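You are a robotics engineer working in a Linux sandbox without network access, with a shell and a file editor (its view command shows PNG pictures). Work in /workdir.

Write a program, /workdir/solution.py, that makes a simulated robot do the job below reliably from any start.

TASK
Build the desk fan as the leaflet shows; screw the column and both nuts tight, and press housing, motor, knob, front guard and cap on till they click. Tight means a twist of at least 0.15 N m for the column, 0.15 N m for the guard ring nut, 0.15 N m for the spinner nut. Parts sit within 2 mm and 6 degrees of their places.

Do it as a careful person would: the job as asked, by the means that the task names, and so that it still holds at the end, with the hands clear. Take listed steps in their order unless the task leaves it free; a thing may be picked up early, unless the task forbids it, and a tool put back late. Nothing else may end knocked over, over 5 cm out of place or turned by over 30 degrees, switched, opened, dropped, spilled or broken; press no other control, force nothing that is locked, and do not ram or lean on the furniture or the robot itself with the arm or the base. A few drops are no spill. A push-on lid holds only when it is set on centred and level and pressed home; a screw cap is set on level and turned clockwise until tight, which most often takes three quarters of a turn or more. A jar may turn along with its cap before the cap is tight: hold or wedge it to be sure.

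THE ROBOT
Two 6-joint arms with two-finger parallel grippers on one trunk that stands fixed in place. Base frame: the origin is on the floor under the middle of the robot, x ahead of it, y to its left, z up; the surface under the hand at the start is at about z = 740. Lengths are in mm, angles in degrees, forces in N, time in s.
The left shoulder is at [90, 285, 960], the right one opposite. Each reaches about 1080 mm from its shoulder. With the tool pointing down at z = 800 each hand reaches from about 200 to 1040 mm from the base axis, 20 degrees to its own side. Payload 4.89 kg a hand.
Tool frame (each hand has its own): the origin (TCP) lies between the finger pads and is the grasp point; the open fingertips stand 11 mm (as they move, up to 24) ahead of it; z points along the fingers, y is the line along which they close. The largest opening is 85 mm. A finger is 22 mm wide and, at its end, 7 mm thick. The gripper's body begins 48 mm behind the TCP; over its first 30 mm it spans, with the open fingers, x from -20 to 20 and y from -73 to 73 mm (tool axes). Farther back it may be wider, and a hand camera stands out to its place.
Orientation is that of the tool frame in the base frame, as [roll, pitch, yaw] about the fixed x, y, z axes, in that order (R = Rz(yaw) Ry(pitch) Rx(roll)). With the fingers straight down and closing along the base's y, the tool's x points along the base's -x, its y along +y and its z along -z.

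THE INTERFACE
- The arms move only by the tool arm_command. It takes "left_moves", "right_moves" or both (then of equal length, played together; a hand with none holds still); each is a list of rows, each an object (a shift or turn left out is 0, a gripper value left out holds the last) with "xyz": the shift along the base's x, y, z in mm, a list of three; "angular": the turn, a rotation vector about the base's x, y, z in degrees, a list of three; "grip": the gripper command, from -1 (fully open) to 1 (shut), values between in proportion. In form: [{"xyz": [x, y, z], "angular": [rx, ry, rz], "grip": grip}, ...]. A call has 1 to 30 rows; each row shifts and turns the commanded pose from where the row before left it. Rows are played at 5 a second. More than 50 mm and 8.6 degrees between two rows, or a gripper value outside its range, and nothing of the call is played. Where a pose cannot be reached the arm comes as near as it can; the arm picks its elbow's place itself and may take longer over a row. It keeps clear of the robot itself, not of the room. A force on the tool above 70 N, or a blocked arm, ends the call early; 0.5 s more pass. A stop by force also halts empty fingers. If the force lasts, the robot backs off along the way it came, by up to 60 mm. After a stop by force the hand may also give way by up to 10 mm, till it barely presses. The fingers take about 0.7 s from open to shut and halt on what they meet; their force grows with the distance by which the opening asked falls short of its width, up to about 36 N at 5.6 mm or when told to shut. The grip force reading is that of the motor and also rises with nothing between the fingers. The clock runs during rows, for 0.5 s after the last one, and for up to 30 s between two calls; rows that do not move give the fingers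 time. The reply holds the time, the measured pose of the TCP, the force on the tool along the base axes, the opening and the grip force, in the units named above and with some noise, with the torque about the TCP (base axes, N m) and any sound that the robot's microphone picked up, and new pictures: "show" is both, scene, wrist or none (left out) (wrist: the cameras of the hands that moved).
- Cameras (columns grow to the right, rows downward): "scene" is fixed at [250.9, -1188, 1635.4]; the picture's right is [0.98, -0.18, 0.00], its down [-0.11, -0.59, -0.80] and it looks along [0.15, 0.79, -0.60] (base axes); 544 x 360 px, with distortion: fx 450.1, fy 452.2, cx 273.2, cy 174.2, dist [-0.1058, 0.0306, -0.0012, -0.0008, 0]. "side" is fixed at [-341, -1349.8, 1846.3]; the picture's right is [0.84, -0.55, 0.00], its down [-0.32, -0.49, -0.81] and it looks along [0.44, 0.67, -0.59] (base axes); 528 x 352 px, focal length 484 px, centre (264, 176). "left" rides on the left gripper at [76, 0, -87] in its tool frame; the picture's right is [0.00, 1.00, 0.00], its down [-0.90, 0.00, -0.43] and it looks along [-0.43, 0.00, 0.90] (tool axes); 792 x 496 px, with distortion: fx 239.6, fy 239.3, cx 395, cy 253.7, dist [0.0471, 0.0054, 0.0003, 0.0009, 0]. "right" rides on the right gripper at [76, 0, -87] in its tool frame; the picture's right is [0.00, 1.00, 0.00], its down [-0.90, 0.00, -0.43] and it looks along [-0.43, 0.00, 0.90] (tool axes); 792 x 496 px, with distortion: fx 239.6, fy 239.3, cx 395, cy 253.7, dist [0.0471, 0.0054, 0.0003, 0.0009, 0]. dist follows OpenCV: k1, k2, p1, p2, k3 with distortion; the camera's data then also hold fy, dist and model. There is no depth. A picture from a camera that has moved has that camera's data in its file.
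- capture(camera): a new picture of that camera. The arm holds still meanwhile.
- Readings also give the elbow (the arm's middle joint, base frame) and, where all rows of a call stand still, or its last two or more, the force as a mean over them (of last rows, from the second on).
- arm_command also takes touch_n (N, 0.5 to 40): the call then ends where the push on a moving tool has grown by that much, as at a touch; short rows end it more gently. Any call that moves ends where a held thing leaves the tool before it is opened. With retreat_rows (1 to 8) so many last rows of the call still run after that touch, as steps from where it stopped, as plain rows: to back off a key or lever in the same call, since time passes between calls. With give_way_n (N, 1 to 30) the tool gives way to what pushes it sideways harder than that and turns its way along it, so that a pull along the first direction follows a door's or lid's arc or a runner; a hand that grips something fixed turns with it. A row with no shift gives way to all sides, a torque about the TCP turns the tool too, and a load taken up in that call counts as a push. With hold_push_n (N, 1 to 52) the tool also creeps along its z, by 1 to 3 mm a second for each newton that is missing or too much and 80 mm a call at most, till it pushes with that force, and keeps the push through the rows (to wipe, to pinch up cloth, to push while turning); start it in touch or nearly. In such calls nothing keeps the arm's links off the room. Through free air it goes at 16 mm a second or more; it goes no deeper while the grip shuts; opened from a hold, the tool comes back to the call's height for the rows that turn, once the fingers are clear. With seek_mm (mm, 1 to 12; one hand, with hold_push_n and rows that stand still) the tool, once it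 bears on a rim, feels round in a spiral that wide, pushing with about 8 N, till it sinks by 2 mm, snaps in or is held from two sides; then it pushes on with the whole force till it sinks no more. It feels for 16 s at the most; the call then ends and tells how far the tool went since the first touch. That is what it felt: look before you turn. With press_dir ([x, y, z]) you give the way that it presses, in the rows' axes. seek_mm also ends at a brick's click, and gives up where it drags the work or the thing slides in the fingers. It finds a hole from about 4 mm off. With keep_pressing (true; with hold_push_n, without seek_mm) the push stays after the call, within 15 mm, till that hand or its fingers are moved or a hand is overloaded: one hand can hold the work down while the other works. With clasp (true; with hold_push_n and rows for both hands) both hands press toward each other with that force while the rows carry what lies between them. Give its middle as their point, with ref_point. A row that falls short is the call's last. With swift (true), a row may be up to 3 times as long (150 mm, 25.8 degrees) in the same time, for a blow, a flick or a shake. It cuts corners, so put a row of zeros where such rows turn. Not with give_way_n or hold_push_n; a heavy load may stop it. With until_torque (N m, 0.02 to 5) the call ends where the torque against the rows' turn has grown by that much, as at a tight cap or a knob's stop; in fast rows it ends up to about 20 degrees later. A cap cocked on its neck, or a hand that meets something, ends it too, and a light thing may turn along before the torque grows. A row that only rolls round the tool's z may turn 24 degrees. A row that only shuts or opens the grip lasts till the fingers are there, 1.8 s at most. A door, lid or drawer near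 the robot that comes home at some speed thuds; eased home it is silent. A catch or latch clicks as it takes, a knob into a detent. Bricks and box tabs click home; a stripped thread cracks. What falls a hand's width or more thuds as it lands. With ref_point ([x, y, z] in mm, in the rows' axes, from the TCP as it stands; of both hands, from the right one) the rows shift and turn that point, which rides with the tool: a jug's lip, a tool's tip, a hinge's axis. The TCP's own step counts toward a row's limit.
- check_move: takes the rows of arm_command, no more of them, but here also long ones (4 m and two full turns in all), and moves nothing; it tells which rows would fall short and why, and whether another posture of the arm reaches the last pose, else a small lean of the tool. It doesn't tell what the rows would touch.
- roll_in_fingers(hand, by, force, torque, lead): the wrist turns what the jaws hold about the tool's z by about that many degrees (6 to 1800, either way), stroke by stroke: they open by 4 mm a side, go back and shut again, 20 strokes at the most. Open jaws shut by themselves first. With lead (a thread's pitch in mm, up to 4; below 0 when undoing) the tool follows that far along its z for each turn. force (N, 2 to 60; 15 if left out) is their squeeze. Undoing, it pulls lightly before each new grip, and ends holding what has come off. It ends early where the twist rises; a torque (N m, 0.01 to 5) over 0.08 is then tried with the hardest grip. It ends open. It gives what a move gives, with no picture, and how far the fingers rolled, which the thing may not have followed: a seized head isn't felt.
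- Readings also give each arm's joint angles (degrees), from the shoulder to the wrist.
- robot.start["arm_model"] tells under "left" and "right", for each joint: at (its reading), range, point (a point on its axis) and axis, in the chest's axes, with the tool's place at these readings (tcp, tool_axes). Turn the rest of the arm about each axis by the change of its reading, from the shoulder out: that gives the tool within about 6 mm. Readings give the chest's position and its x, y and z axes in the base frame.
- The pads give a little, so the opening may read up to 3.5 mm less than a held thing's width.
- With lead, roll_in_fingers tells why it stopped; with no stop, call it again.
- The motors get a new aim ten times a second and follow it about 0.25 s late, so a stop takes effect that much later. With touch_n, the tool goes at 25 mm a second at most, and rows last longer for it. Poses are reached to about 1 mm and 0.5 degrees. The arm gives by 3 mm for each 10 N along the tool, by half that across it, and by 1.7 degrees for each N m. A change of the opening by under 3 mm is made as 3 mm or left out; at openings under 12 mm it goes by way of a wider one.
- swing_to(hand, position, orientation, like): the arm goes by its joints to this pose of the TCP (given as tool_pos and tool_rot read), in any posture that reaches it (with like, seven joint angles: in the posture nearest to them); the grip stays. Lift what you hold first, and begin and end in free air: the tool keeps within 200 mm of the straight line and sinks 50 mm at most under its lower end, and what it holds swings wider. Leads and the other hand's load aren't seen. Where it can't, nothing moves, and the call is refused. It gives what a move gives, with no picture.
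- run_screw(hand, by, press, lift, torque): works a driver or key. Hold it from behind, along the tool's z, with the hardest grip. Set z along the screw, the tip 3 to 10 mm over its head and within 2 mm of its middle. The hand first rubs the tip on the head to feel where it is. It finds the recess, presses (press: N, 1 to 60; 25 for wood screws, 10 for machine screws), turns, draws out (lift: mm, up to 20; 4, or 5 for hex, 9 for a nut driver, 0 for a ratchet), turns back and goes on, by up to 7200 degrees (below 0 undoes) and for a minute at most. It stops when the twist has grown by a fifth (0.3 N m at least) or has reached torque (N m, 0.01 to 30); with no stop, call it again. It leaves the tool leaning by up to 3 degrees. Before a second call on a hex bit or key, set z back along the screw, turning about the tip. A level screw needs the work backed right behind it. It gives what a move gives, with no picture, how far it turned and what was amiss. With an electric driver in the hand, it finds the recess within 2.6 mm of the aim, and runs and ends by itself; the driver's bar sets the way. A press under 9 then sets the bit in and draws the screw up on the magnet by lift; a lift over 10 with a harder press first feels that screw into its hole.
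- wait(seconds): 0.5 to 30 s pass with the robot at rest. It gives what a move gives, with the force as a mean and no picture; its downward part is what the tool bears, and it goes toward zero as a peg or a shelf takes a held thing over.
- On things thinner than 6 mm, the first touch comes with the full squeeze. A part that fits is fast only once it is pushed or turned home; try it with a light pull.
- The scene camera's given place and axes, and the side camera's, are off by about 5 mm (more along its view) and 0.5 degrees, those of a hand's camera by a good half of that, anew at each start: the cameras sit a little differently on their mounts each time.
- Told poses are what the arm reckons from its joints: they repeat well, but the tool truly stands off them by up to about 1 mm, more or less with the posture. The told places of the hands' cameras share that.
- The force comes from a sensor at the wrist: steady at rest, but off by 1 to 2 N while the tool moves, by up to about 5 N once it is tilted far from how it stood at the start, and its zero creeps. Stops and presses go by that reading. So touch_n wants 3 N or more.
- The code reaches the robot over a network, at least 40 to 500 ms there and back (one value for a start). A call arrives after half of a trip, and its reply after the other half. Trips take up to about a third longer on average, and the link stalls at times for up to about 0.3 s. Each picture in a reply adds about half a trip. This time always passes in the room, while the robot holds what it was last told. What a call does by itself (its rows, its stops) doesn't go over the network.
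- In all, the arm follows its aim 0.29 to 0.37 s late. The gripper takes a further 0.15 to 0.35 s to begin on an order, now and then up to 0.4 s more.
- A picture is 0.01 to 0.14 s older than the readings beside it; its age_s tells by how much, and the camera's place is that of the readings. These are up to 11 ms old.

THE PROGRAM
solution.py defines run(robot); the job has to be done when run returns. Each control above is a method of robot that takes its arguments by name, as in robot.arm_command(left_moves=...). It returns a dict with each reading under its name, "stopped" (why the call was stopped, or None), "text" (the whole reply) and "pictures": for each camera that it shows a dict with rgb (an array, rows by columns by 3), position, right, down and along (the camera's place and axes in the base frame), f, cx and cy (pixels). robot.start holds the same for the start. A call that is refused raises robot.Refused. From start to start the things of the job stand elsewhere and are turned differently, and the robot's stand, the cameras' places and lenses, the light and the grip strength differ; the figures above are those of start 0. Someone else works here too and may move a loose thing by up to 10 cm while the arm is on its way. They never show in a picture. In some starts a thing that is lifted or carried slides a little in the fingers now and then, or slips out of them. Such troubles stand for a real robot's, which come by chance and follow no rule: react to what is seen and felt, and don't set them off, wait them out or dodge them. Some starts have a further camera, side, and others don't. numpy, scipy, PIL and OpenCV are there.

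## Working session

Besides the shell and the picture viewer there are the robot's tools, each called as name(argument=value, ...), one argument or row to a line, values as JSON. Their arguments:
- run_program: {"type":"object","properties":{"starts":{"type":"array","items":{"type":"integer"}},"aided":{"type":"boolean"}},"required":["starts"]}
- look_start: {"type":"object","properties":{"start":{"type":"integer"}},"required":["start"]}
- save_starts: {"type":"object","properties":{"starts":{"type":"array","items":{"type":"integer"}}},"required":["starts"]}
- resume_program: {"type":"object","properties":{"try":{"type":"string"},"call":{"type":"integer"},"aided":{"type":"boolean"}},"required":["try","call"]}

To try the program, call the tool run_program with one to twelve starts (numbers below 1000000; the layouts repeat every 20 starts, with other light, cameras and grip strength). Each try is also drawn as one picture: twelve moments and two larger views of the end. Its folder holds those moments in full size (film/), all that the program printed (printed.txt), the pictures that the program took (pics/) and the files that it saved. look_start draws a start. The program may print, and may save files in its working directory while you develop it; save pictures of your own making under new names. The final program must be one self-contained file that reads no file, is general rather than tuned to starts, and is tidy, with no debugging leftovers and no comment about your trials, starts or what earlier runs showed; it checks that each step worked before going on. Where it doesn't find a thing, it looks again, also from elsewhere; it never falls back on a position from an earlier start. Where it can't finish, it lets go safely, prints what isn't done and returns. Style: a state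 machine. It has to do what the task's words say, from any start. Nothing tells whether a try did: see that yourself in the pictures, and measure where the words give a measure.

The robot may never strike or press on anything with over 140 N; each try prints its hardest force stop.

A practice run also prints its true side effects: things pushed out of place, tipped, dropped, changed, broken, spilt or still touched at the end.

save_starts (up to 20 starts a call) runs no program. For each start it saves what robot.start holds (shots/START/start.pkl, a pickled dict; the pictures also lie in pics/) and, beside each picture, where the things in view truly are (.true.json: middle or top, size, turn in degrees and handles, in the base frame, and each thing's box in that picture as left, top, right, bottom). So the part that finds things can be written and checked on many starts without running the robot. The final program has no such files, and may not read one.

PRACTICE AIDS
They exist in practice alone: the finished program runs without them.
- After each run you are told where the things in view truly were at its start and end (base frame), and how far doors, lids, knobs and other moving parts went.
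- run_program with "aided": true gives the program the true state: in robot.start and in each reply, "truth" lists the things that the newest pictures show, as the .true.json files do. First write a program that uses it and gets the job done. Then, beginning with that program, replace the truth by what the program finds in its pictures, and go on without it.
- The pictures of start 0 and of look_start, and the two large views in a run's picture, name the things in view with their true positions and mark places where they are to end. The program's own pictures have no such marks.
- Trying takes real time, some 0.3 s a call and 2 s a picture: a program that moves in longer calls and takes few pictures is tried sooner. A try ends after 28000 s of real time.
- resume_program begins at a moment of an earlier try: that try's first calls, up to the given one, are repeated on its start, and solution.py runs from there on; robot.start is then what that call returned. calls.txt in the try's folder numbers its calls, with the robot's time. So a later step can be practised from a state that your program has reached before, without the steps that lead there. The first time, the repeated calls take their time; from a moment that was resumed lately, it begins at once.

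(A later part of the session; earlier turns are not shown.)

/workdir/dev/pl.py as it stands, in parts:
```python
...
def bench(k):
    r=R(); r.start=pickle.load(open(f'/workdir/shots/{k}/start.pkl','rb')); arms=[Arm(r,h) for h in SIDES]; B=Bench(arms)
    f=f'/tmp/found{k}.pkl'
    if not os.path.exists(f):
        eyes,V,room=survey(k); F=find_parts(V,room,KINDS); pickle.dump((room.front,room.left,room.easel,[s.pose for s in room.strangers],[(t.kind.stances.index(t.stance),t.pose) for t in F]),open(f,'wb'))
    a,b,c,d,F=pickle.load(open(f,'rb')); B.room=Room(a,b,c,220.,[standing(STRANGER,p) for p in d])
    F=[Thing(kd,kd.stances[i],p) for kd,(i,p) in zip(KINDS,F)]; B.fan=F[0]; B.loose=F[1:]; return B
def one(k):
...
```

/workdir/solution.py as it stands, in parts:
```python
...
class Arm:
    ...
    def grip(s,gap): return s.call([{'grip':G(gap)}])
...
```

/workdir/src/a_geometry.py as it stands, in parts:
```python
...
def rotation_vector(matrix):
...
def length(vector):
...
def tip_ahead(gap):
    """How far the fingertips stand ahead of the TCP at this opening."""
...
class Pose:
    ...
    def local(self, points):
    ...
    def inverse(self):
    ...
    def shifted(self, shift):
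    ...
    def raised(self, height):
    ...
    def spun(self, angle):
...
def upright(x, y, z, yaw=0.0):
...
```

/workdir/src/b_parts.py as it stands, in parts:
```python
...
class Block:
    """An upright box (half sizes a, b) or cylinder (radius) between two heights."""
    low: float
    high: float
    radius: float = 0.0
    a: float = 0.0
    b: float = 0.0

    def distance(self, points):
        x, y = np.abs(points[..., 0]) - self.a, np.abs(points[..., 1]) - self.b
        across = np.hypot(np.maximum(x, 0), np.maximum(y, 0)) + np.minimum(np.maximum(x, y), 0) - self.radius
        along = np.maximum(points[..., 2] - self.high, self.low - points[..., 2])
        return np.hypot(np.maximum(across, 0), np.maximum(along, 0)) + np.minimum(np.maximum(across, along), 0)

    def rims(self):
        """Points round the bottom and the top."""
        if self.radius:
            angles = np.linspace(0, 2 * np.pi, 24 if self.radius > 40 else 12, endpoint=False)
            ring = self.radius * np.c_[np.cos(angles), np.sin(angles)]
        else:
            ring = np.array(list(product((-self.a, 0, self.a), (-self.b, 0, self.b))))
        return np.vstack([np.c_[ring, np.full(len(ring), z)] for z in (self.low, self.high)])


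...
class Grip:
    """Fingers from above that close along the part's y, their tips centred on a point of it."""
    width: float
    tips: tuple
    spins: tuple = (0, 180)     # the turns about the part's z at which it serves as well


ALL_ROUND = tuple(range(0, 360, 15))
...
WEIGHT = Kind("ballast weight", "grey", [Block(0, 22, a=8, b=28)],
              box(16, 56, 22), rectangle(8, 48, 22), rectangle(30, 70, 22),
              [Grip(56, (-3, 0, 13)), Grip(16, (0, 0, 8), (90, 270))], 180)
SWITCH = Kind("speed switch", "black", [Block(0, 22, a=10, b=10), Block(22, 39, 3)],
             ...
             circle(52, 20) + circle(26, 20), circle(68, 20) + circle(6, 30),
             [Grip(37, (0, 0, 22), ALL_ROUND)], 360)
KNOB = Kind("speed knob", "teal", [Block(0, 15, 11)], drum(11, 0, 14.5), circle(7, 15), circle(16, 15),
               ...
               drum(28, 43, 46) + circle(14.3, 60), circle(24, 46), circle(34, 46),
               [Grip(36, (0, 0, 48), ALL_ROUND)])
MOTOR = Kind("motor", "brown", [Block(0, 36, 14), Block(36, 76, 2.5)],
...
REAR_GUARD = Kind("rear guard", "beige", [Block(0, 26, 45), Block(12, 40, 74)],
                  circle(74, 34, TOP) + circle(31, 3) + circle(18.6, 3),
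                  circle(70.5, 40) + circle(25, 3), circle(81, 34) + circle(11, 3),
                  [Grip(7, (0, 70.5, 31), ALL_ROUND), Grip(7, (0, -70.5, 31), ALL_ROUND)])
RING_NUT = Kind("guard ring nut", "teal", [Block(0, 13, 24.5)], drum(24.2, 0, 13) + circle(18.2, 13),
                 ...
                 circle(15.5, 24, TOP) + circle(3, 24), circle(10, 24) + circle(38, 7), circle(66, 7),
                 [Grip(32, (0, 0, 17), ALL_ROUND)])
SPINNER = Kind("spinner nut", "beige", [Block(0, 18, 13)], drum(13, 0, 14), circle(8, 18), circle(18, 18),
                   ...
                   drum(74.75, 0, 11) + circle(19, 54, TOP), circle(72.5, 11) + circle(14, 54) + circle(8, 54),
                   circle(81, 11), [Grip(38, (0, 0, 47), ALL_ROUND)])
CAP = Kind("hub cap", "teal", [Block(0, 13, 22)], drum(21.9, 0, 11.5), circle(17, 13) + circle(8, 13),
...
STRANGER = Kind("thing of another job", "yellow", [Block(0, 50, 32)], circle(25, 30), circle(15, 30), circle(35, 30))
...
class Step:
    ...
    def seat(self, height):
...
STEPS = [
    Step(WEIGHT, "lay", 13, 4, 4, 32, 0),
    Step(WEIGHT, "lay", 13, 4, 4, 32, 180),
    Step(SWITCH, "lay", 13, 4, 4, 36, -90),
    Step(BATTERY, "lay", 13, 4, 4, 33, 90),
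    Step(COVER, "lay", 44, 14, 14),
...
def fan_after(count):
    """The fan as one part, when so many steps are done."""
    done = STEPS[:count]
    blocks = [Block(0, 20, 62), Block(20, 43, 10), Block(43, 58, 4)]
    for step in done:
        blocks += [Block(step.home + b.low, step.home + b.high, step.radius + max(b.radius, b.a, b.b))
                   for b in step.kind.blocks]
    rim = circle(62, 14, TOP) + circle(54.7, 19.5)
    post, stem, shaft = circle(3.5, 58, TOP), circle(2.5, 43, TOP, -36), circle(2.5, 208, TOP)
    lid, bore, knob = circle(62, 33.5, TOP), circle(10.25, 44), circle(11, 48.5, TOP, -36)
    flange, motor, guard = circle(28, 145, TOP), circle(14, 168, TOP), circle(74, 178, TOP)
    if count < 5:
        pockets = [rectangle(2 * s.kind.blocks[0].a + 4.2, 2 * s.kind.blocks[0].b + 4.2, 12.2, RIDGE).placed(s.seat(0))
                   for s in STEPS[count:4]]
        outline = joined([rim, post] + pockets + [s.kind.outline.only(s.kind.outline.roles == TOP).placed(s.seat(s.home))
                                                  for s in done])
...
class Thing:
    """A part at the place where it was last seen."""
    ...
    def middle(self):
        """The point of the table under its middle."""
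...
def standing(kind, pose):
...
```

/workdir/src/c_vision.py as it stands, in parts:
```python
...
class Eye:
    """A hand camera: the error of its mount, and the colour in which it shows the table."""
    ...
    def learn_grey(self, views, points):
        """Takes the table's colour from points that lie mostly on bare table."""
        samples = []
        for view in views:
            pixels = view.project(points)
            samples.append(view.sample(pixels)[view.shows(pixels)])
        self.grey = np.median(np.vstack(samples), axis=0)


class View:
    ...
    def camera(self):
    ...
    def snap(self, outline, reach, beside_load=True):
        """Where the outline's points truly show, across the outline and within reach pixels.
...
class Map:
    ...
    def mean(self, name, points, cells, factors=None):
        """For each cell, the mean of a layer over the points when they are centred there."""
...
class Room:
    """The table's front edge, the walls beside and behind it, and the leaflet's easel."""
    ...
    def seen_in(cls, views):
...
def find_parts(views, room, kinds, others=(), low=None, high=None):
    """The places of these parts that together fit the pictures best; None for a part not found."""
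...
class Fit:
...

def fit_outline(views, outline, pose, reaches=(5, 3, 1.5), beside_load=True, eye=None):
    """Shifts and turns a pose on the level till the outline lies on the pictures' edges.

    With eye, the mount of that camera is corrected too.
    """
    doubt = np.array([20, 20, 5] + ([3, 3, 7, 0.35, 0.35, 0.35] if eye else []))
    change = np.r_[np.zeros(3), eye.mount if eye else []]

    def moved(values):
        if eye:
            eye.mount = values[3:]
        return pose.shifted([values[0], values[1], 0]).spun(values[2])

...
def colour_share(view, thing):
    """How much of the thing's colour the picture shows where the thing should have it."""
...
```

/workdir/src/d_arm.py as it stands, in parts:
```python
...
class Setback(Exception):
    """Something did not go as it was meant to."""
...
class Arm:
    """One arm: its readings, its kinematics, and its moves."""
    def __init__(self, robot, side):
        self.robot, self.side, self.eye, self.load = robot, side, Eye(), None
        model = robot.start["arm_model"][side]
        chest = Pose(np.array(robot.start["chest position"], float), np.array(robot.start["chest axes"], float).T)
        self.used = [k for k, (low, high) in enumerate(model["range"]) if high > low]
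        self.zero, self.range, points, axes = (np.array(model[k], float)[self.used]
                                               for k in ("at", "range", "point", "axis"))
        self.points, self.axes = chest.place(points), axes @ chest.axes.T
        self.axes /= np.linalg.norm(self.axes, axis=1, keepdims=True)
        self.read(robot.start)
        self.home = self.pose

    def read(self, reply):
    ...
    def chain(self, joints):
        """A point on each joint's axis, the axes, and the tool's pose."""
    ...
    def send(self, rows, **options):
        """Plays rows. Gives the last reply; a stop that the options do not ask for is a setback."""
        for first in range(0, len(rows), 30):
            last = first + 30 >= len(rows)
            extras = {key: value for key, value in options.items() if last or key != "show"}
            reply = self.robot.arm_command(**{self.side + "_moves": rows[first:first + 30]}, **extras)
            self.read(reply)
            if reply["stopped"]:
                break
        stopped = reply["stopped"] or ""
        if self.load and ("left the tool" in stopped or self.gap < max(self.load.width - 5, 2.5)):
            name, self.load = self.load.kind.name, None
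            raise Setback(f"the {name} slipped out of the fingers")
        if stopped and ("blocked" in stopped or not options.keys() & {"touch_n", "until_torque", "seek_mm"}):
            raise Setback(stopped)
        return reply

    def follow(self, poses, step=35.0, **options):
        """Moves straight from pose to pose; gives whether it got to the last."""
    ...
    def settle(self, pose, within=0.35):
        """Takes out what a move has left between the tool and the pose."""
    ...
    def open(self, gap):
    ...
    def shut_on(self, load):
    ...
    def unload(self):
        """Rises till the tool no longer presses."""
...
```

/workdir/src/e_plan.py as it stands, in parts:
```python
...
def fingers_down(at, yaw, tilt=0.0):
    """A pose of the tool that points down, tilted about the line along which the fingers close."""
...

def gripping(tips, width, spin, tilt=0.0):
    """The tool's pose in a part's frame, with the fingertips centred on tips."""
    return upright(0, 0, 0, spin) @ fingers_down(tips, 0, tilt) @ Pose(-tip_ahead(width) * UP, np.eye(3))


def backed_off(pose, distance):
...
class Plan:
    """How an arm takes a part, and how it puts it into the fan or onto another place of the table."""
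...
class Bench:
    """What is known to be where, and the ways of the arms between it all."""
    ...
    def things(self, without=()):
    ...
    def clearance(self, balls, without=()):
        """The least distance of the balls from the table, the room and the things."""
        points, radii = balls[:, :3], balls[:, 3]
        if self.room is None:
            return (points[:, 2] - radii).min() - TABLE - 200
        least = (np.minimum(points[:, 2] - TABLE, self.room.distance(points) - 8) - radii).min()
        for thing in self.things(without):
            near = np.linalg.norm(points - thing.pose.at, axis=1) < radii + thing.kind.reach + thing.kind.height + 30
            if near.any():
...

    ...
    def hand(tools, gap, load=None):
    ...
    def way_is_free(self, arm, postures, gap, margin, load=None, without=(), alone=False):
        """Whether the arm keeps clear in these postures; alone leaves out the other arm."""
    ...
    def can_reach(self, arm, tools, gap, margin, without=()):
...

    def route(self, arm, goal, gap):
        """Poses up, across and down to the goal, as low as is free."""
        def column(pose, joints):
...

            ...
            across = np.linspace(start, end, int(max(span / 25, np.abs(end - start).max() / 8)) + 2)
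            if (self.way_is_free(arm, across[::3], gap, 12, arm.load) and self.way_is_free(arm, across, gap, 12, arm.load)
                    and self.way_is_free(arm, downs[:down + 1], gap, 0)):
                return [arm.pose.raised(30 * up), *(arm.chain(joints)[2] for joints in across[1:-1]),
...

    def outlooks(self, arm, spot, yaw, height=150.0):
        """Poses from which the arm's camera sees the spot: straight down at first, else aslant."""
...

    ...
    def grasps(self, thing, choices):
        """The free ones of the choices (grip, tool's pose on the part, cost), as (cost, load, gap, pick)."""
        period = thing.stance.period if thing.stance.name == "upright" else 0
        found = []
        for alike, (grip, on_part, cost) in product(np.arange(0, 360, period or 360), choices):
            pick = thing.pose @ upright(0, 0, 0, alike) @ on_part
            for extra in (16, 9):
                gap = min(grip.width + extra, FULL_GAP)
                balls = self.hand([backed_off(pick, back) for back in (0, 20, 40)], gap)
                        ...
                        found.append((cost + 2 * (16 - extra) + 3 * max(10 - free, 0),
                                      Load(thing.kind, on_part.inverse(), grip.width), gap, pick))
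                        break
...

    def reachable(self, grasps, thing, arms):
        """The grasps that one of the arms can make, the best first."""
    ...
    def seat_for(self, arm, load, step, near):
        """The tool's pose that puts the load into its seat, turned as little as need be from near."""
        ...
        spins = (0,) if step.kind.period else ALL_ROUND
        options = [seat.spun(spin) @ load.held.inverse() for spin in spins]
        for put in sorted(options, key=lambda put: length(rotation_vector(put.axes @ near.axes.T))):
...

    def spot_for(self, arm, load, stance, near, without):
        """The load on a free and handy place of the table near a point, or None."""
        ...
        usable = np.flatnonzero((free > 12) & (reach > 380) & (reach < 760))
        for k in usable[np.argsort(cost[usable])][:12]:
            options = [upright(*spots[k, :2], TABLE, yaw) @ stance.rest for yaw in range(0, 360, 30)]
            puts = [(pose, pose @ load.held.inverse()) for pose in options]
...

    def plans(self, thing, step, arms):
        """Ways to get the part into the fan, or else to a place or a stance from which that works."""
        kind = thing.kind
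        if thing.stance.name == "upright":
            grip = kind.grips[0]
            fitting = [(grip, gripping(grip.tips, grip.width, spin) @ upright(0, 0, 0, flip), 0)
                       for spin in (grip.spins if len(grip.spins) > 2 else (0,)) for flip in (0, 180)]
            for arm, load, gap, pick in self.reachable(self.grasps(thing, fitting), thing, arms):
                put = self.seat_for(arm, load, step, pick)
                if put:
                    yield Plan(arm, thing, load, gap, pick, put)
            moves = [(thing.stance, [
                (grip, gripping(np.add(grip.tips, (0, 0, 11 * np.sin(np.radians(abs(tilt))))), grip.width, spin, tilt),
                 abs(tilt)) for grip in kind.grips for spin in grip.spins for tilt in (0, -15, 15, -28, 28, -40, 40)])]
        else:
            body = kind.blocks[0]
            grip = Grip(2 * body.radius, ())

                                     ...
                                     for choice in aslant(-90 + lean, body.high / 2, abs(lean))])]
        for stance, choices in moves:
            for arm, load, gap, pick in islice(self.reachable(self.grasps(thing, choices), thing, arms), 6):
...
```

```bash
cd /workdir; python3 - <<'E'
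s=open('src/b_parts.py').read()
s=s.replace('''    b: float = 0.0

    def distance(self, points):
        x, y = np.abs(points[..., 0]) - self.a, np.abs(points[..., 1]) - self.b
''','''    b: float = 0.0
    x: float = 0.0
    y: float = 0.0

    def distance(self, points):
        x, y = np.abs(points[..., 0] - self.x) - self.a, np.abs(points[..., 1] - self.y) - self.b
''')
s=s.replace("return np.vstack([np.c_[ring, np.full(len(ring), z)] for z in (self.low, self.high)])\n","""return np.vstack([np.c_[ring + (self.x, self.y), np.full(len(ring), z)] for z in (self.low, self.high)])

    def placed(self, pose):
        \"\"\"The block at an upright pose that is turned by a multiple of 90 degrees.\"\"\"
        a, b, _ = np.abs(pose.axes @ (self.a, self.b, 0))
        return Block(self.low + pose.at[2], self.high + pose.at[2], self.radius, a, b, *pose.at[:2])
""")
s=s.replace('''    for step in done:
        blocks += [Block(step.home + b.low, step.home + b.high, step.radius + max(b.radius, b.a, b.b))
                   for b in step.kind.blocks]
''','''    blocks += [block.placed(step.seat(step.home)) for step in done for block in step.kind.blocks]
''')
s=s.replace("    spins: tuple = (0, 180)     # the turns about the part's z at which it serves as well\n","    spins: tuple = (0,)     # the turns about the part's z at which it serves\n    floor: float = 0.0      # the height of what lies under the fingertips\n")
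s=s.replace("(90, 270))","(90,))").replace("(0, 0, 22), ALL_ROUND)","(0, 0, 22), ALL_ROUND, 20)").replace("(0, 0, 48), ALL_ROUND)","(0, 0, 48), ALL_ROUND, 46)").replace("(0, 0, 17), ALL_ROUND)","(0, 0, 17), ALL_ROUND, 14)").replace("(0, 0, 47), ALL_ROUND)","(0, 0, 47), ALL_ROUND, 42)")
s=s.replace("[Grip(7, (0, 70.5, 31), ALL_ROUND), Grip(7, (0, -70.5, 31), ALL_ROUND)]","[Grip(7, (0, 70.5, 31), ALL_ROUND, 26)]")
open('src/b_parts.py','w').write(s)

s=open('src/e_plan.py').read()
s=s.replace('''def gripping(tips, width, spin, tilt=0.0):
    """The tool's pose in a part's frame, with the fingertips centred on tips."""
    return upright(0, 0, 0, spin) @ fingers_down(tips, 0, tilt) @ Pose(-tip_ahead(width) * UP, np.eye(3))
''','''def yaw_of(tool):
    return np.degrees(np.arctan2(-tool.axes[0, 1], tool.axes[1, 1]))


def gripping(grip, tilt=0.0, cost=0.0):
    """The tool's poses on a part for a grip, each as (width, pose in the part's frame, cost)."""
    tips = (*grip.tips[:2], max(grip.tips[2], grip.floor + 2 + 11 * abs(np.sin(np.radians(tilt)))))
    flips = (0,) if grip.spins == ALL_ROUND and not any(tips[:2]) else (0, 180)
    return [(grip.width, upright(0, 0, 0, spin) @ fingers_down(tips, 0, tilt) @ upright(0, 0, -tip_ahead(grip.width), flip),
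             cost) for spin in grip.spins for flip in flips]


def gripping_lying(body, lean, along, cost):
    """The same for a round part on its side; at a lean of 90 the fingers point straight down."""
    past = min(6, body.radius - 2 - 11 * abs(np.cos(np.radians(lean))))
    width = 2 * body.radius
    return [(width, fingers_down((past, 0, along), 0, -lean) @ upright(0, 0, -tip_ahead(width), flip), cost)
            for flip in (0, 180)]
''')
s=s.replace('''        if self.room is None:
            return (points[:, 2] - radii).min() - TABLE - 200
''','''        if self.room is None:
            return np.inf
''')
s=s.replace("def route(self, arm, goal, gap):","def route(self, arm, goal, into=()):").replace('"""Poses up, across and down to the goal, as low as is free."""','"""Poses up, across and down to the goal, as low as is free; the last stretch may lead into things."""')
s=s.replace('''            if (self.way_is_free(arm, across[::3], gap, 12, arm.load) and self.way_is_free(arm, across, gap, 12, arm.load)
                    and self.way_is_free(arm, downs[:down + 1], gap, 0)):''','''            if (all(self.way_is_free(arm, postures, arm.gap, 12, arm.load) for postures in (across[[0, -1]], across))
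                    and self.way_is_free(arm, downs[:down + 1], arm.gap, 0, without=into)):''')
s=s.replace("choices (grip, tool's pose on the part, cost)","choices (width, tool's pose on the part, cost)").replace("for alike, (grip, on_part, cost) in","for alike, (width, on_part, cost) in").replace("gap = min(grip.width + extra, FULL_GAP)","gap = min(width + extra, FULL_GAP)").replace("on_part.inverse(), grip.width), gap","on_part.inverse(), width), gap")
a=s.index("        options = [seat.spun(spin)"); b=s.index("    def spot_for")
s=s[:a]+'''        gap = load.width + 10

        def cost(put):
            cramped = max(4 - self.clearance(self.hand([put], gap)), 0)
            return 200 * round(cramped) + length(rotation_vector(put.axes @ near.axes.T))

        for put in sorted((seat.spun(spin) @ load.held.inverse() for spin in spins), key=cost):
            if self.can_reach(arm, [put.raised(8), put.raised(step.entry - step.home + 30)], gap, 4, [self.fan]):
                return put
        return None

'''+s[b:]
s=s.replace('''        for k in usable[np.argsort(cost[usable])][:12]:
''','''        handy = (k for k in usable[np.argsort(cost[usable])]
                 if self.can_reach(arm, [fingers_down(spots[k] + (0, y, 20), 0) for y in (-30, 30)], 0, -50, without))
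        for k in islice(handy, 12):
''')
a=s.index("        if thing.stance.name == \"upright\":\n            grip = kind.grips[0]"); b=s.index("        for stance, choices in moves:")
s=s[:a]+'''        if thing.stance.name == "upright":
            for arm, load, gap, pick in self.reachable(self.grasps(thing, gripping(kind.grips[0])), thing, arms):
                put = self.seat_for(arm, load, step, pick)
                if put:
                    yield Plan(arm, thing, load, gap, pick, put)
            moves = [(thing.stance, [choice for grip in kind.grips for tilt in (0, -15, 15, -28, 28, -40, 40)
                                     for choice in gripping(grip, tilt, abs(tilt))])]
        else:
            body = kind.blocks[0]
            moves = [(kind.stances[0], [choice for lean in (38, 45, 52) for choice
                                        in gripping_lying(body, lean, max(0.65 * body.high, 10), abs(lean - 40))]),
                     (thing.stance, [choice for lean in (90, 70, 110, 55, 125) for choice
                                     in gripping_lying(body, lean, body.high / 2, abs(lean - 90))])]
'''+s[b:]
open('src/e_plan.py','w').write(s)

s=open('src/c_vision.py').read()
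s=s.replace('def fit_outline(views, outline, pose, reaches=(5, 3, 1.5), beside_load=True, eye=None):','def fit_outline(views, outline, pose, reaches=(5, 3, 1.5), beside_load=True, eye=None, starts=None):')
s=s.replace("    With eye, the mount of that camera is corrected too.\n","    With eye, the mount of that camera is corrected too; starts then tells where each view shows the outline.\n")
s=s.replace('''        for view in views:
            seen, *found = view.snap(outline.placed(moved(change)), reach, beside_load)
            marks.append([view, outline.points[seen]] + [values[seen] for values in found])
''','''        for view, start in zip(views, starts or [moved(change)] * len(views)):
            seen, *found = view.snap(outline.placed(start), reach, beside_load)
            marks.append([view, outline.points[seen]] + [values[seen] for values in found])
        starts = None
''')
open('src/c_vision.py','w').write(s)

s=open('src/d_arm.py').read()
s=s.replace("self.robot, self.side, self.eye, self.load = robot, side, Eye(), None","self.robot, self.side, self.eye = robot, side, Eye()\n        self.load, self.clicked = None, False")
s=s.replace('''            self.read(reply)
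            if reply["stopped"]:''','''            self.read(reply)
            self.clicked |= "snap" in reply["text"]
            if reply["stopped"]:''')
open('src/d_arm.py','w').write(s)
E
cat > src/f_job.py <<'E'
# ---------------------------------------------------------------- the job

class Job:
    """The state machine. Each state is a method that returns the next one."""

    SETBACKS_A_STEP = 7
    SURVEY = [(440, 340), (580, 340), (720, 340), (720, 110), (580, 110), (440, 110)]
    SURVEY_HEIGHT = 1040.0

    def __init__(self, robot):
        self.robot = robot
        self.arms = [Arm(robot, side) for side in SIDES]
        self.bench = Bench(self.arms)
        self.done = 0               # steps of the leaflet
        self.setbacks = 0           # in the present step
        self.moves_aside = 0        # in the present step
        self.plan = None
        self.gripped = None         # how the part showed in the fingers when they closed
        self.fan_seen_by = None
        self.calibrated = False

    @property
    def step(self):
        return STEPS[self.done]

    def run(self):
        state = self.set_up
        while state:
            try:
                state = state()
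            except (Setback, self.robot.Refused) as setback:
                print(f"{state.__name__}: {setback}")
                self.setbacks += 1
                state = self.recover if self.setbacks <= self.SETBACKS_A_STEP else self.finish

    # -- helpers

    def travel(self, arm, goal, into=()):
        arm.follow(self.bench.route(arm, goal, into), 25 if arm.load else 40)
        if length(goal.at - arm.pose.at) > 3 or length(rotation_vector(goal.axes @ arm.pose.axes.T)) > 2:
            arm.settle(goal, 1.0)

    def park(self, arm):
        place = fingers_down((430, np.sign(arm.points[0][1]) * 350, 1090), 0)
        if length(place.at - arm.pose.at) > 10:
            self.travel(arm, place)

    def make_room_for(self, arm):
        for other in self.arms:
            if other is not arm:
                self.park(other)

    def survey(self):
        """Pictures of the whole table from above, by both hands."""
        views = []
        for arm in self.arms:
            self.make_room_for(arm)
            arm.open(FULL_GAP)
            for x, y in self.SURVEY:
                self.travel(arm, fingers_down((x, np.sign(arm.points[0][1]) * y, self.SURVEY_HEIGHT), 0))
                views.append(arm.look())
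        return views

    def take_stock(self, views):
        """Finds the fan and the parts that are still loose."""
        fan, *loose = find_parts(views, self.bench.room, [fan_after(self.done)] + [s.kind for s in STEPS[self.done:]])
        if fan is None:
            raise Setback("the fan's base is not to be seen")
        self.bench.fan, self.bench.loose, self.fan_seen_by = fan, [thing for thing in loose if thing], None

    def look_down(self, arm, thing, yaw, height=145.0):
        spot = thing.middle * (1, 1, 0) + thing.pose.place(thing.stance.outline.points)[:, 2].mean() * UP
        pose = next(self.bench.outlooks(arm, spot, yaw, height), None)
        if pose is None:
            raise Setback(f"the {arm.side} hand gets no view of the {thing.kind.name}")
        self.travel(arm, pose)
        return arm.look()

    def examine(self, arm, thing, yaw):
        """The thing as the hand's camera sees it from straight above; from another side if need be."""
        misses = 0
        for _ in range(4):
            found = locate(self.look_down(arm, thing, yaw + 100 * misses), thing)
            if found and length(found.middle - thing.middle) < 6:
                return found
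            thing, misses = found or thing, misses + (found is None)
            if misses == 2:
                break
        raise Setback(f"the {thing.kind.name} is not where it was")

    def first_plan(self, thing, arms):
        return next(self.bench.plans(thing, self.step, arms), None)

    def place_in_hand(self, arm):
        """Where the hand's camera shows the held part, in the tool's frame."""
        view, load = arm.look(), arm.load
        fit = fit_outline([view], load.kind.outline, view.tool @ load.held, (8, 5, 3, 1.5), beside_load=False)
        return Fit(view.tool.inverse() @ fit.pose, fit.support, fit.in_sight)

    def height_of_load(self):
        arm = self.plan.arm
        return (arm.pose @ self.plan.load.held).at[2] - TABLE

    def set_down(self, arm, aside):
        """Puts the held part on the table."""
        put = aside.pose @ arm.load.held.inverse()
        self.travel(arm, put.raised(20))
        arm.follow([put.raised(-5)], 2.5, touch_n=4)
        if arm.pose.at[2] > put.at[2] + 10:
            self.bench.room.strangers.append(standing(STRANGER, upright(*aside.middle)))
            raise Setback("the place on the table is not free")
        arm.unload()
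        arm.open(arm.load.width + 14)
        arm.follow([backed_off(arm.pose, 50)], 20)
        self.bench.loose.append(aside)

    # -- states

    def set_up(self):
        """Learns the room, each camera's mount, and where the parts are."""
        for arm in self.arms:
            arm.follow([arm.pose.raised(max(self.SURVEY_HEIGHT + 20 - arm.pose.at[2], 0))])
        views = self.survey()
        room = self.bench.room = Room.seen_in(views)
        table = np.array(list(product(np.arange(30, 400, 12) + room.front, range(-450, 450, 12), [TABLE])))
        for arm in self.arms:
            arm.eye.learn_grey([view for view in views if view.eye is arm.eye], table)
        self.take_stock(views)
        for arm in self.arms[::-1]:
            self.calibrate(arm)
        self.take_stock(views)
        self.calibrated = True
        return self.choose

    def calibrate(self, arm):
        """Corrects the camera's mount from views of the base at several turns of the wrist."""
        self.make_room_for(arm)
        fan, views, starts = self.bench.fan, [], []
        bearing = np.degrees(np.arctan2(*(fan.middle - arm.points[0])[1::-1]))
        for yaw, height in zip(range(-150, 151, 60), (150, 230) * 3):
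            view = self.look_down(arm, fan, bearing + yaw, height)
            found = locate(view, fan, 20)
            if found:
                views.append(view)
                starts.append(found.pose)
        if len(views) < 4:
            raise Setback("the fan's base is not where it was")
        if fit_outline(views, fan.kind.outline, starts[0], (6, 4, 2, 1.5), eye=arm.eye, starts=starts).support < 0.5:
            arm.eye.mount = np.zeros(6)
            raise Setback("the views of the fan's base do not agree")

    def search(self):
        self.take_stock(self.survey())
        return self.choose

    def choose(self):
        """Picks the next part of the leaflet, and the arm for it."""
        if self.done == len(STEPS):
            return self.finish
        for thing in self.bench.loose:
            if thing.kind is self.step.kind:
                self.plan = self.first_plan(thing, sorted(self.arms, key=lambda arm: abs(arm.points[0][1] - thing.middle[1])))
                if self.plan and self.moves_aside < 5:
                    return self.inspect
        raise Setback(f"no {self.step.kind.name} is in sight and in reach")

    def inspect(self):
        """Measures the fan and the part with the hand that is to join them."""
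        arm, thing = self.plan.arm, self.plan.thing
        self.make_room_for(arm)
        arm.open(self.plan.gap)
        if self.fan_seen_by is not arm and not self.plan.aside:
            self.bench.fan, self.fan_seen_by = self.examine(arm, self.bench.fan, yaw_of(self.plan.put)), arm
        thing.pose = self.examine(arm, thing, yaw_of(self.plan.pick)).pose
        plan = self.first_plan(thing, [arm])
        if plan is None:
            self.moves_aside += 1
            return self.choose
        self.plan = plan
        return self.pick

    def pick(self):
        plan, arm = self.plan, self.plan.arm
        if abs(arm.gap - plan.gap) > 2:
            arm.open(plan.gap)
        tips = plan.pick.place(tip_ahead(plan.load.width) * UP)
        depth = plan.thing.pose.place(plan.thing.kind.hull)[:, 2].max() + 14 - tips[2]
        hover = backed_off(plan.pick, depth / -plan.pick.axes[2, 2])
        self.travel(arm, hover)
        arm.settle(hover, 0.6)
        if not arm.follow([plan.pick], 5, touch_n=5):
            raise Setback(f"the fingers met something on the way to the {plan.thing.kind.name}")
        arm.shut_on(plan.load)
        slack = arm.pose.local(plan.thing.pose.at) - plan.load.held.at
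        plan.load.held = plan.load.held.shifted(slack * (1, 0, 1))
        self.bench.loose.remove(plan.thing)
        if plan.aside:
            return self.move_aside
        self.gripped = self.place_in_hand(arm)
        if length(self.gripped.pose.at - plan.load.held.at) > 3.5:
            arm.open(plan.gap)
            raise Setback(f"the {plan.thing.kind.name} sits off the middle of the fingers")
        return self.carry

    def move_aside(self):
        """Stands the part where it can be taken from straight above."""
        self.moves_aside += 1
        self.set_down(self.plan.arm, self.plan.aside)
        return self.choose

    def carry(self):
        """Brings the part over its seat, and checks the fan's place and the hold on the way."""
        plan, arm, step = self.plan, self.plan.arm, self.step
        fan = self.examine(arm, self.bench.fan, yaw_of(plan.put))
        if length(fan.middle - self.bench.fan.middle) > 1.2 or self.fan_seen_by is not arm:
            self.bench.fan = fan
        plan.put = self.bench.seat_for(arm, plan.load, step, plan.put)
        if plan.put is None:
            raise Setback(f"the seat of the {step.kind.name} is out of reach")
        self.travel(arm, plan.put.raised(step.entry - step.home + 14), [self.bench.fan])
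        now = self.place_in_hand(arm)
        if length(now.pose.at - self.gripped.pose.at) > 1.5:
            raise Setback(f"the {step.kind.name} has slid in the fingers")
        return self.insert

    def insert(self):
        """Lowers the part into its seat, feeling for the way in where it catches."""
        plan, arm, step = self.plan, self.plan.arm, self.step
        arm.clicked = False
        above = plan.put.raised(step.entry - step.home + 3)
        if arm.follow([above], 3, touch_n=4):
            arm.settle(above)
        for feel in (True, True, True, False):
            sink = self.height_of_load() - step.start + (0.5 if step.kind is REAR_GUARD else 3)
            arm.follow([arm.pose.raised(-sink)], 2, touch_n=4)
            if self.height_of_load() < step.start + 2:
                return {"lay": self.release, "click": self.press, "screw": self.screw}[step.fixing]
            if feel:
                arm.send([{}] * 3, hold_push_n=8, seek_mm=4)
                arm.unload()
        raise Setback(f"the {step.kind.name} does not go into its seat")

    def press(self):
        arm = self.plan.arm
        for force in (18, 28, 38):
            if not arm.clicked:
                arm.send([{}] * 6, hold_push_n=force)
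        if not arm.clicked:
            raise Setback(f"the {self.step.kind.name} does not click")
        return self.release

    def wind_back(self):
        """Lets go of the nut, turns the wrist back as far as is free, and grips again."""
        arm, load = self.plan.arm, self.plan.load
        arm.unload()
        arm.open(load.width + 10)
        start, angle = arm.pose, self.bench.free_turn(arm, 1)
        if angle:
            arm.send([{"angular": [0, 0, 20]}] * int(angle // 20) + [{}])
        arm.settle(Pose(start.at, arm.pose.axes), 0.8)
        arm.shut_on(load)

    def turn_on(self, pace, push, torque):
        """One clockwise stroke; gives whether the twist grew to torque."""
        arm = self.plan.arm
        rows = min(int(self.bench.free_turn(arm, -1) // pace), 30)
        return rows > 0 and bool(arm.send([{"angular": [0, 0, -pace]}] * rows, hold_push_n=push, until_torque=torque)["stopped"])

    def screw(self):
        """Runs the thread down till it bears."""
        for _ in range(16):
            if self.bench.free_turn(self.plan.arm, -1) < 120:
                self.wind_back()
            if self.turn_on(10, 8, 0.13) and self.height_of_load() < self.step.home + 2:
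                return self.tighten
        raise Setback(f"the {self.step.kind.name} does not run down its thread")

    def tighten(self):
        for torque in (0.24, 0.24, 0.2, 0.2):
            self.wind_back()
            if self.turn_on(4, 14, torque):
                return self.release
        raise Setback(f"the {self.step.kind.name} does not get tight")

    def release(self):
        arm = self.plan.arm
        arm.unload()
        arm.open(arm.load.width + (6 if self.step.kind is WEIGHT else 10))
        arm.follow([arm.pose.raised(30)], 12)
        self.bench.fan = standing(fan_after(self.done + 1), self.bench.fan.pose)
        return self.verify

    def verify(self):
        """Looks whether the fan shows the part in its seat."""
        arm = self.plan.arm
        self.done += 1
        self.setbacks = self.moves_aside = 0
        self.bench.fan, self.fan_seen_by = self.examine(arm, self.bench.fan, yaw_of(arm.pose)), arm
        return self.choose

    def recover(self):
        """Frees the hands, setting down what they hold, and looks the table over again."""
        for arm in self.arms:
            arm.read(self.robot.wait(seconds=0.5))
            if arm.pose.at[2] < self.SURVEY_HEIGHT - 5:
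                arm.unload()
                if not arm.load and arm.gap < self.plan.gap - 2:
                    arm.open(self.plan.gap)
                arm.follow([backed_off(arm.pose, 40) if not arm.load else arm.pose.raised(40)], 8)
            if arm.load:
                stance = self.plan.aside.stance if self.plan.aside else self.plan.thing.stance
                aside = self.bench.spot_for(arm, arm.load, stance, arm.pose.at, [])
                if aside is None:
                    raise Setback(f"there is no place for the {arm.load.kind.name}")
                self.set_down(arm, aside)
        self.moves_aside = 0
        return self.search if self.calibrated else self.set_up

    def finish(self):
        """Takes the hands clear and tells what is not done."""
        for arm in self.arms:
            try:
                self.park(arm)
            except (Setback, self.robot.Refused) as setback:
                print(f"the {arm.side} hand stays where it is: {setback}")
        missing = [step.kind.name for step in STEPS[self.done:]]
        print("not fitted: " + ", ".join(missing) if missing else "the fan is built")


def run(robot):
    Job(robot).run()
E
python3 - <<'E'
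s=open('/workdir/src/e_plan.py').read()
s=s.replace('''    def outlooks(''','''    def free_turn(self, arm, way):
        """How far the wrist can turn about the upright tool: anticlockwise for way 1, else clockwise."""
        step = 10 * way * np.sign(arm.chain(arm.joints)[1][5] @ UP)
        for count in range(1, 36):
            joints = arm.joints + (0, 0, 0, 0, 0, count * step)
            if (abs(joints[5]) > arm.range[5, 1] - 8
                    or self.clearance(self.hand([arm.pose.spun(10 * way * count)], arm.gap + 10), [self.fan]) < 5):
                break
        return 10 * (count - 1)

    def outlooks(''')
open('/workdir/src/e_plan.py','w').write(s)
E
cat > dev/z_debug.py <<'E'


# ---- development only
import json as _json, pickle as _pickle, time as _time, os as _os, sys as _sys, glob as _glob, traceback as _tb
_D=dict(n=0,t=0,calls=0,truth={})
_TN={'fan':'desk fan base','motor':'desk fan motor'}
def _r(v,k=1): return np.round(np.asarray(v,float),k).tolist()
def _log(*a):
    with open('log.txt','a') as f: print(*a,file=f)
def _note(reply):
    _D['t']=reply.get('time',_D['t']); _D['calls']+=1
    if 'truth' in reply and reply.get('pictures'):
        for n in {t['name'] for t in reply['truth']}: _D['truth'][n]=[t for t in reply['truth'] if t['name']==n]
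def _true(name,at):
    c=_D['truth'].get(_TN.get(name,name))
    if not c: return ''
    t=min(c,key=lambda t:length(np.subtract(t['centre'][:2],at[:2])))
    return f"err {_r(at[:2]-t['centre'][:2])} tyaw {t['yaw']} tilt {t['tilt']} foot {t['foot_top_z'][0]}"
class _Robot:
    def __init__(s,r): s.r=r; s.start=r.start; s.Refused=r.Refused
    def __getattr__(s,n):
        def f(**k):
            reply=getattr(s.r,n)(**k); _note(reply)
            ex=[l[:150] for l in reply['text'].split('\n') if l.strip() and not l.startswith(('time','left_','right_','chest','left joints','right joints','truth','picture'))]
            o={a:b for a,b in k.items() if not a.endswith('_moves')}; h='left' if 'left_moves' in k else 'right'
            if n=='arm_command' and (ex or set(o)-{'show'} or 'grip' in k[h+'_moves'][0]):
                _log(f"      c{_D['calls']} {h[0]} {len(k[h+'_moves'])}x {o} p{reply[h+'_tool_pos']} r{reply[h+'_tool_rot']} F{reply[h+'_force']} T{reply[h+'_wrist_torque']} g{reply[h+'_finger_gap']}",*ex)
            for h,p in (reply.get('pictures') or {}).items(): _D['pic']=p
            return reply
        return f
_look=Arm.look
def look(self):
    v=_look(self); _D['n']+=1; v.name=f"v{_D['n']:03d}"
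    cv2.imwrite(v.name+'.png',_D['pic']['rgb'][...,::-1]); d={k:(x.tolist() if hasattr(x,'tolist') else x) for k,x in _D['pic'].items() if k!='rgb'}
    d.update(tool_at=v.tool.at.tolist(),tool_axes=v.tool.axes.tolist(),gap=v.gap,side=self.side,mount=self.eye.mount.tolist(),grey=self.eye.grey.tolist(),load=self.load and [self.load.kind.name,self.load.held.at.tolist(),self.load.held.axes.tolist()],done=_D['job'].done,truth=_D['truth'])
    _json.dump(d,open(v.name+'.json','w')); return v
Arm.look=look
_locate=locate
def locate(view,thing,*a):
    f=_locate(view,thing,*a); g=f or thing; ft=fit_outline([view],g.stance.outline,g.pose,(1.5,))
    _log(f"    {view.name} locate {thing.kind.name} {'ok' if f else 'NONE'} at {_r(g.middle[:2])} yaw {rotation_vector((g.pose@g.stance.rest.inverse()).axes)[2]:.1f} moved {length(g.middle-thing.middle):.1f} sup {ft.support:.2f} sight {ft.in_sight:.2f} col {colour_share(view,g):.2f} cam {_r(view.camera().at-g.middle,0)}",_true(thing.kind.name,g.pose.place([0,0,g.kind.height/2])))
    return f
_pih=Job.place_in_hand
def place_in_hand(self,arm):
    f=_pih(self,arm); _log(f"    v{_D['n']:03d} inhand d {_r(f.pose.at-arm.load.held.at,2)} yaw {rotation_vector(f.pose.axes@arm.load.held.axes.T)[2]:.1f} sup {f.support:.2f} sight {f.in_sight:.2f}",_true(arm.load.kind.name,(arm.pose@arm.load.held).at)); return f
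Job.place_in_hand=place_in_hand
_cal=Job.calibrate
def calibrate(self,arm): _cal(self,arm); _log('    mount',arm.side,_r(arm.eye.mount,2))
Job.calibrate=calibrate
_ts=Job.take_stock
def take_stock(self,views):
    _ts(self,views); _log('    stock',[(t.kind.name[-6:],t.stance.name[0],_r(t.middle[:2],0),round(t.score,2)) for t in self.bench.things()])
Job.take_stock=take_stock
def _pack(t): return (t.kind.name,t.stance.name,t.pose.at,t.pose.axes)
def _state(name):
    f=getattr(Job,name)
    def g(self):
        if name=='choose':
            b=self.bench; r=b.room
            _pickle.dump(dict(done=self.done,eyes=[(a.eye.mount,a.eye.grey) for a in self.arms],room=(r.front,r.left,r.easel.at,r.easel.axes,[_pack(t) for t in r.strangers]),fan=_pack(b.fan),loose=[_pack(t) for t in b.loose]),open(f"state_{_D['calls']}.pkl",'wb'))
        x=''
        if self.plan and name in('release','press','screw','tighten'): x=f'h {self.height_of_load():.1f} (start {self.step.start} home {self.step.home})'
        if name=='pick': p=self.plan; x=f"{p.arm.side} {p.thing.kind.name} tilt {np.degrees(np.arccos(min(1,-p.pick.axes[2,2]))):.0f} aside {p.aside and _r(p.aside.middle,0)}"
        _log(f"[{self.done}] {name} c{_D['calls']} t{_D['t']:.0f} real {_time.time()-_D['t0']:.0f} {x}")
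        try: return f(self)
        except Setback as e: _log('  SETBACK',e); raise
    g.__name__=name; setattr(Job,name,g)
for _n in _STATES: _state(_n)
def run(robot):
    _D['t0']=_time.time(); job=_D['job']=Job(_Robot(robot))
    if _RESUME:
        s=_pickle.load(open(_RESUME,'rb')); job.done=s['done']; job.calibrated=True; K={k.name:k for k in [st.kind for st in STEPS]+[STRANGER,fan_after(job.done)]}
        un=lambda p:Thing(K[p[0]],[x for x in K[p[0]].stances if x.name==p[1]][0],Pose(p[2],p[3]))
        for a,(m,g) in zip(job.arms,s['eyes']): a.eye.mount,a.eye.grey=m,g
        r=s['room']; job.bench.room=Room(r[0],r[1],Pose(r[2],r[3]),220.,[un(p) for p in r[4]]); job.bench.fan=un(s['fan']); job.bench.loose=[un(p) for p in s['loose']]
        job.set_up=job.choose
    job.run()
E
cat > dev/build.sh <<'E'
#!/bin/bash
# build.sh [final | state.pkl]
cd /workdir; cat src/[a-y]_*.py > solution.py
if [ "$1" != final ]; then
  python3 - "$1" <<'P' >> solution.py
import re,sys
s=open('/workdir/src/f_job.py').read(); s=s[s.index('# -- states'):]
print('_STATES=',re.findall(r'def (\w+)\(self\):',s)); print('_RESUME=',repr(sys.argv[1] and '/workdir/'+sys.argv[1]))
P
  cat dev/z_debug.py >> solution.py
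fi
python3 -m py_compile solution.py
E
chmod +x dev/build.sh; dev/build.sh; timeout 550 python3 dev/pl.py
```

```text
0: wei=R wei=R swi=L pac=L cov=L kno=L col=R45>R hou=R mot=R45>R gua=L nut=R pro=R nut=L gua=R cap=R15>R 1s worst 0.3
1: wei=R wei=L swi=L pac=L cov=L kno=L15>L col=L hou=R mot=R gua=L nut=R pro=R nut=R gua=R cap=R15>R 2s worst 0.6
2: wei=L wei=L swi=L pac=L cov=L kno=L col=L45>L hou=R mot=R gua=L nut=R pro=R nut=R gua=R cap=R15>R 1s worst 0.3
3: wei=L wei=L>L swi=L pac=L cov=L kno=R col=L>R45>L hou=R mot=R gua=L nut=R pro=R nut=R gua=R cap=L15>L 1s worst 0.3
4: wei=L wei=L swi=L pac=L cov=L kno=R col=L52>L hou=R mot=R gua=L nut=R pro=R nut=R gua=R cap=R15>R 1s worst 0.3
5: wei=L wei=L swi=R pac=L cov=L kno=R col=L>L45>L hou=R mot=R52>R gua=L nut=R pro=R nut=R gua=R cap=R 1s worst 0.1
6: wei=L wei=R swi=L pac=L cov=L kno=R col=L hou=R mot=R52>R gua=L nut=R pro=R nut=R gua=R cap=R15>R 1s worst 0.4
7: wei=L wei=L swi=L pac=L15>L cov=L kno=L col=L45>L hou=R mot=R gua=L nut=R pro=R nut=R gua=R cap=R 1s worst 0.1
8: wei=L wei=L swi=L pac=Ln cov=L kno=L col=L hou=L mot=R gua=L nut=R pro=R nut=R gua=R cap=R15>R 1s worst 0.4
9: wei=L wei=R swi=L pac=L cov=L kno=R15>R col=L45>L hou=R mot=R45>R gua=L nut=R pro=R nut=R gua=R cap=R 1s worst 0.4
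10: wei=L15>L wei=L swi=L pac=L cov=L kno=L col=L45>L hou=R mot=R gua=L nut=R pro=R nut=R gua=R cap=R15>R 1s worst 0.4
11: wei=R wei=L15>L swi=L pac=L cov=L kno=L col=L hou=R mot=R gua=L nut=R pro=R nut=R gua=R cap=R15>R 1s worst 0.4
12: wei=L wei=L swi=L pac=L cov=L kno=R col=L hou=R mot=R gua=L nut=R pro=R nut=R gua=R cap=R 0s worst 0.0
13: wei=L15>L wei=L15>L swi=L pac=R cov=L kno=R col=L hou=R mot=R gua=L nut=R pro=R nut=R gua=R cap=R 1s worst 0.2
14: wei=L wei=L swi=L pac=L cov=L kno=L col=L45>L hou=R mot=R gua=L nut=R pro=R nut=R gua=R cap=L15>L 1s worst 0.2
15: wei=L wei=L swi=R pac=L cov=L kno=L col=R45>L hou=R mot=R gua=L nut=R pro=R nut=L gua=R cap=R15>R 1s worst 0.3
16: wei=L wei=L swi=L pac=L cov=L kno=L col=L45>L hou=R mot=R gua=L nut=R pro=R nut=R gua=R cap=L 0s worst 0.0
17: wei=L wei=R swi=L pac=L cov=L kno=L col=L hou=R mot=R45>R gua=L nut=R pro=R nut=R gua=R cap=R15>R 1s worst 0.4
18: wei=L wei=L swi=L15>L pac=L cov=L kno=R col=L>L45>L hou=R mot=R52>R gua=L nut=R pro=R nut=R gua=R cap=R 1s worst 0.2
19: wei=L wei=L swi=L pac=L cov=L kno=R col=L45>L hou=R mot=R52>R gua=L nut=R pro=R nut=R gua=R cap=R 0s worst 0.0
```

run_program(
  starts=[12],
  aided=true,
)

```text
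start 12: the program ran to its end; ended at 1702 s after 870 calls; force stops 0; side effects: none; picture: runs/020_start12/film.png
truly, at the start (base frame, mm): desk fan base middle [598.0, 48.0, 769.0], turned -3.0 degrees; ballast weight middle [570.0, 209.0, 751.0], turned 95.0 degrees; ballast weight middle [517.0, 308.0, 751.0], turned -73.0 degrees; battery pack middle [621.0, 343.0, 751.0], turned -75.0 degrees; speed switch middle [494.0, 79.0, 759.0], turned 150.0 degrees; base cover middle [762.0, 143.0, 755.0], turned -168.0 degrees; rear guard middle [758.0, 357.0, 760.0], turned -103.0 degrees; propeller middle [702.0, -192.0, 752.0], turned 138.0 degrees; column middle [513.0, 376.0, 773.0], turned -111.0 degrees; speed knob middle [693.0, -1.0, 747.0], turned -102.0 degrees; motor housing middle [538.0, -150.0, 770.0], turned 95.0 degrees; desk fan motor middle [534.0, -255.0, 778.0], turned -109.0 degrees; guard ring nut middle [540.0, -337.0, 746.0], turned -74.0 degrees; spinner nut middle [459.0, -270.0, 749.0], turned -99.0 degrees; front guard middle [761.0, -381.0, 767.0], turned -107.0 degrees; hub cap middle [786.0, -62.0, 747.0], turned 60.0 degrees
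truly, at the end (base frame, mm): desk fan base middle [597.0, 52.0, 769.0], turned -2.0 degrees; ballast weight middle [630.0, 51.0, 755.0], turned -2.0 degrees; ballast weight middle [566.0, 52.0, 755.0], turned -2.0 degrees; battery pack middle [599.0, 85.0, 755.0], turned -2.0 degrees; speed switch middle [597.0, 16.0, 763.0], turned 88.0 degrees; base cover middle [597.0, 52.0, 769.0], turned 2.0 degrees; rear guard middle [598.0, 51.0, 904.0], turned -106.0 degrees; propeller middle [702.0, -192.0, 752.0], turned 138.0 degrees; column middle [597.0, 52.0, 817.0], turned -121.0 degrees; speed knob middle [597.0, 16.0, 782.0], turned 156.0 degrees; motor housing middle [597.0, 52.0, 869.0], turned 102.0 degrees; desk fan motor middle [597.0, 52.0, 910.0], turned -103.0 degrees; guard ring nut middle [540.0, -337.0, 746.0], turned -74.0 degrees; spinner nut middle [459.0, -270.0, 749.0], turned -99.0 degrees; front guard middle [761.0, -381.0, 767.0], turned -107.0 degrees; hub cap middle [786.0, -62.0, 747.0], turned 60.0 degrees
carry: the ballast weight has slid in the fingers
carry: the ballast weight has slid in the fingers
carry: the ballast weight has slid in the fingers
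carry: the ballast weight has slid in the fingers
carry: the battery pack has slid in the fingers
press: the speed knob does not click
verify: the fan is not where it was
inspect: the fan is not where it was
inspect: the fan is not where it was
inspect: the fan is not where it was
inspect: the fan is not where it was
inspect: the fan is not where it was
inspect: the fan is not where it was
inspect: the fan is not where it was
not fitted: guard ring nut, propeller, spinner nut, front guard, hub cap
```

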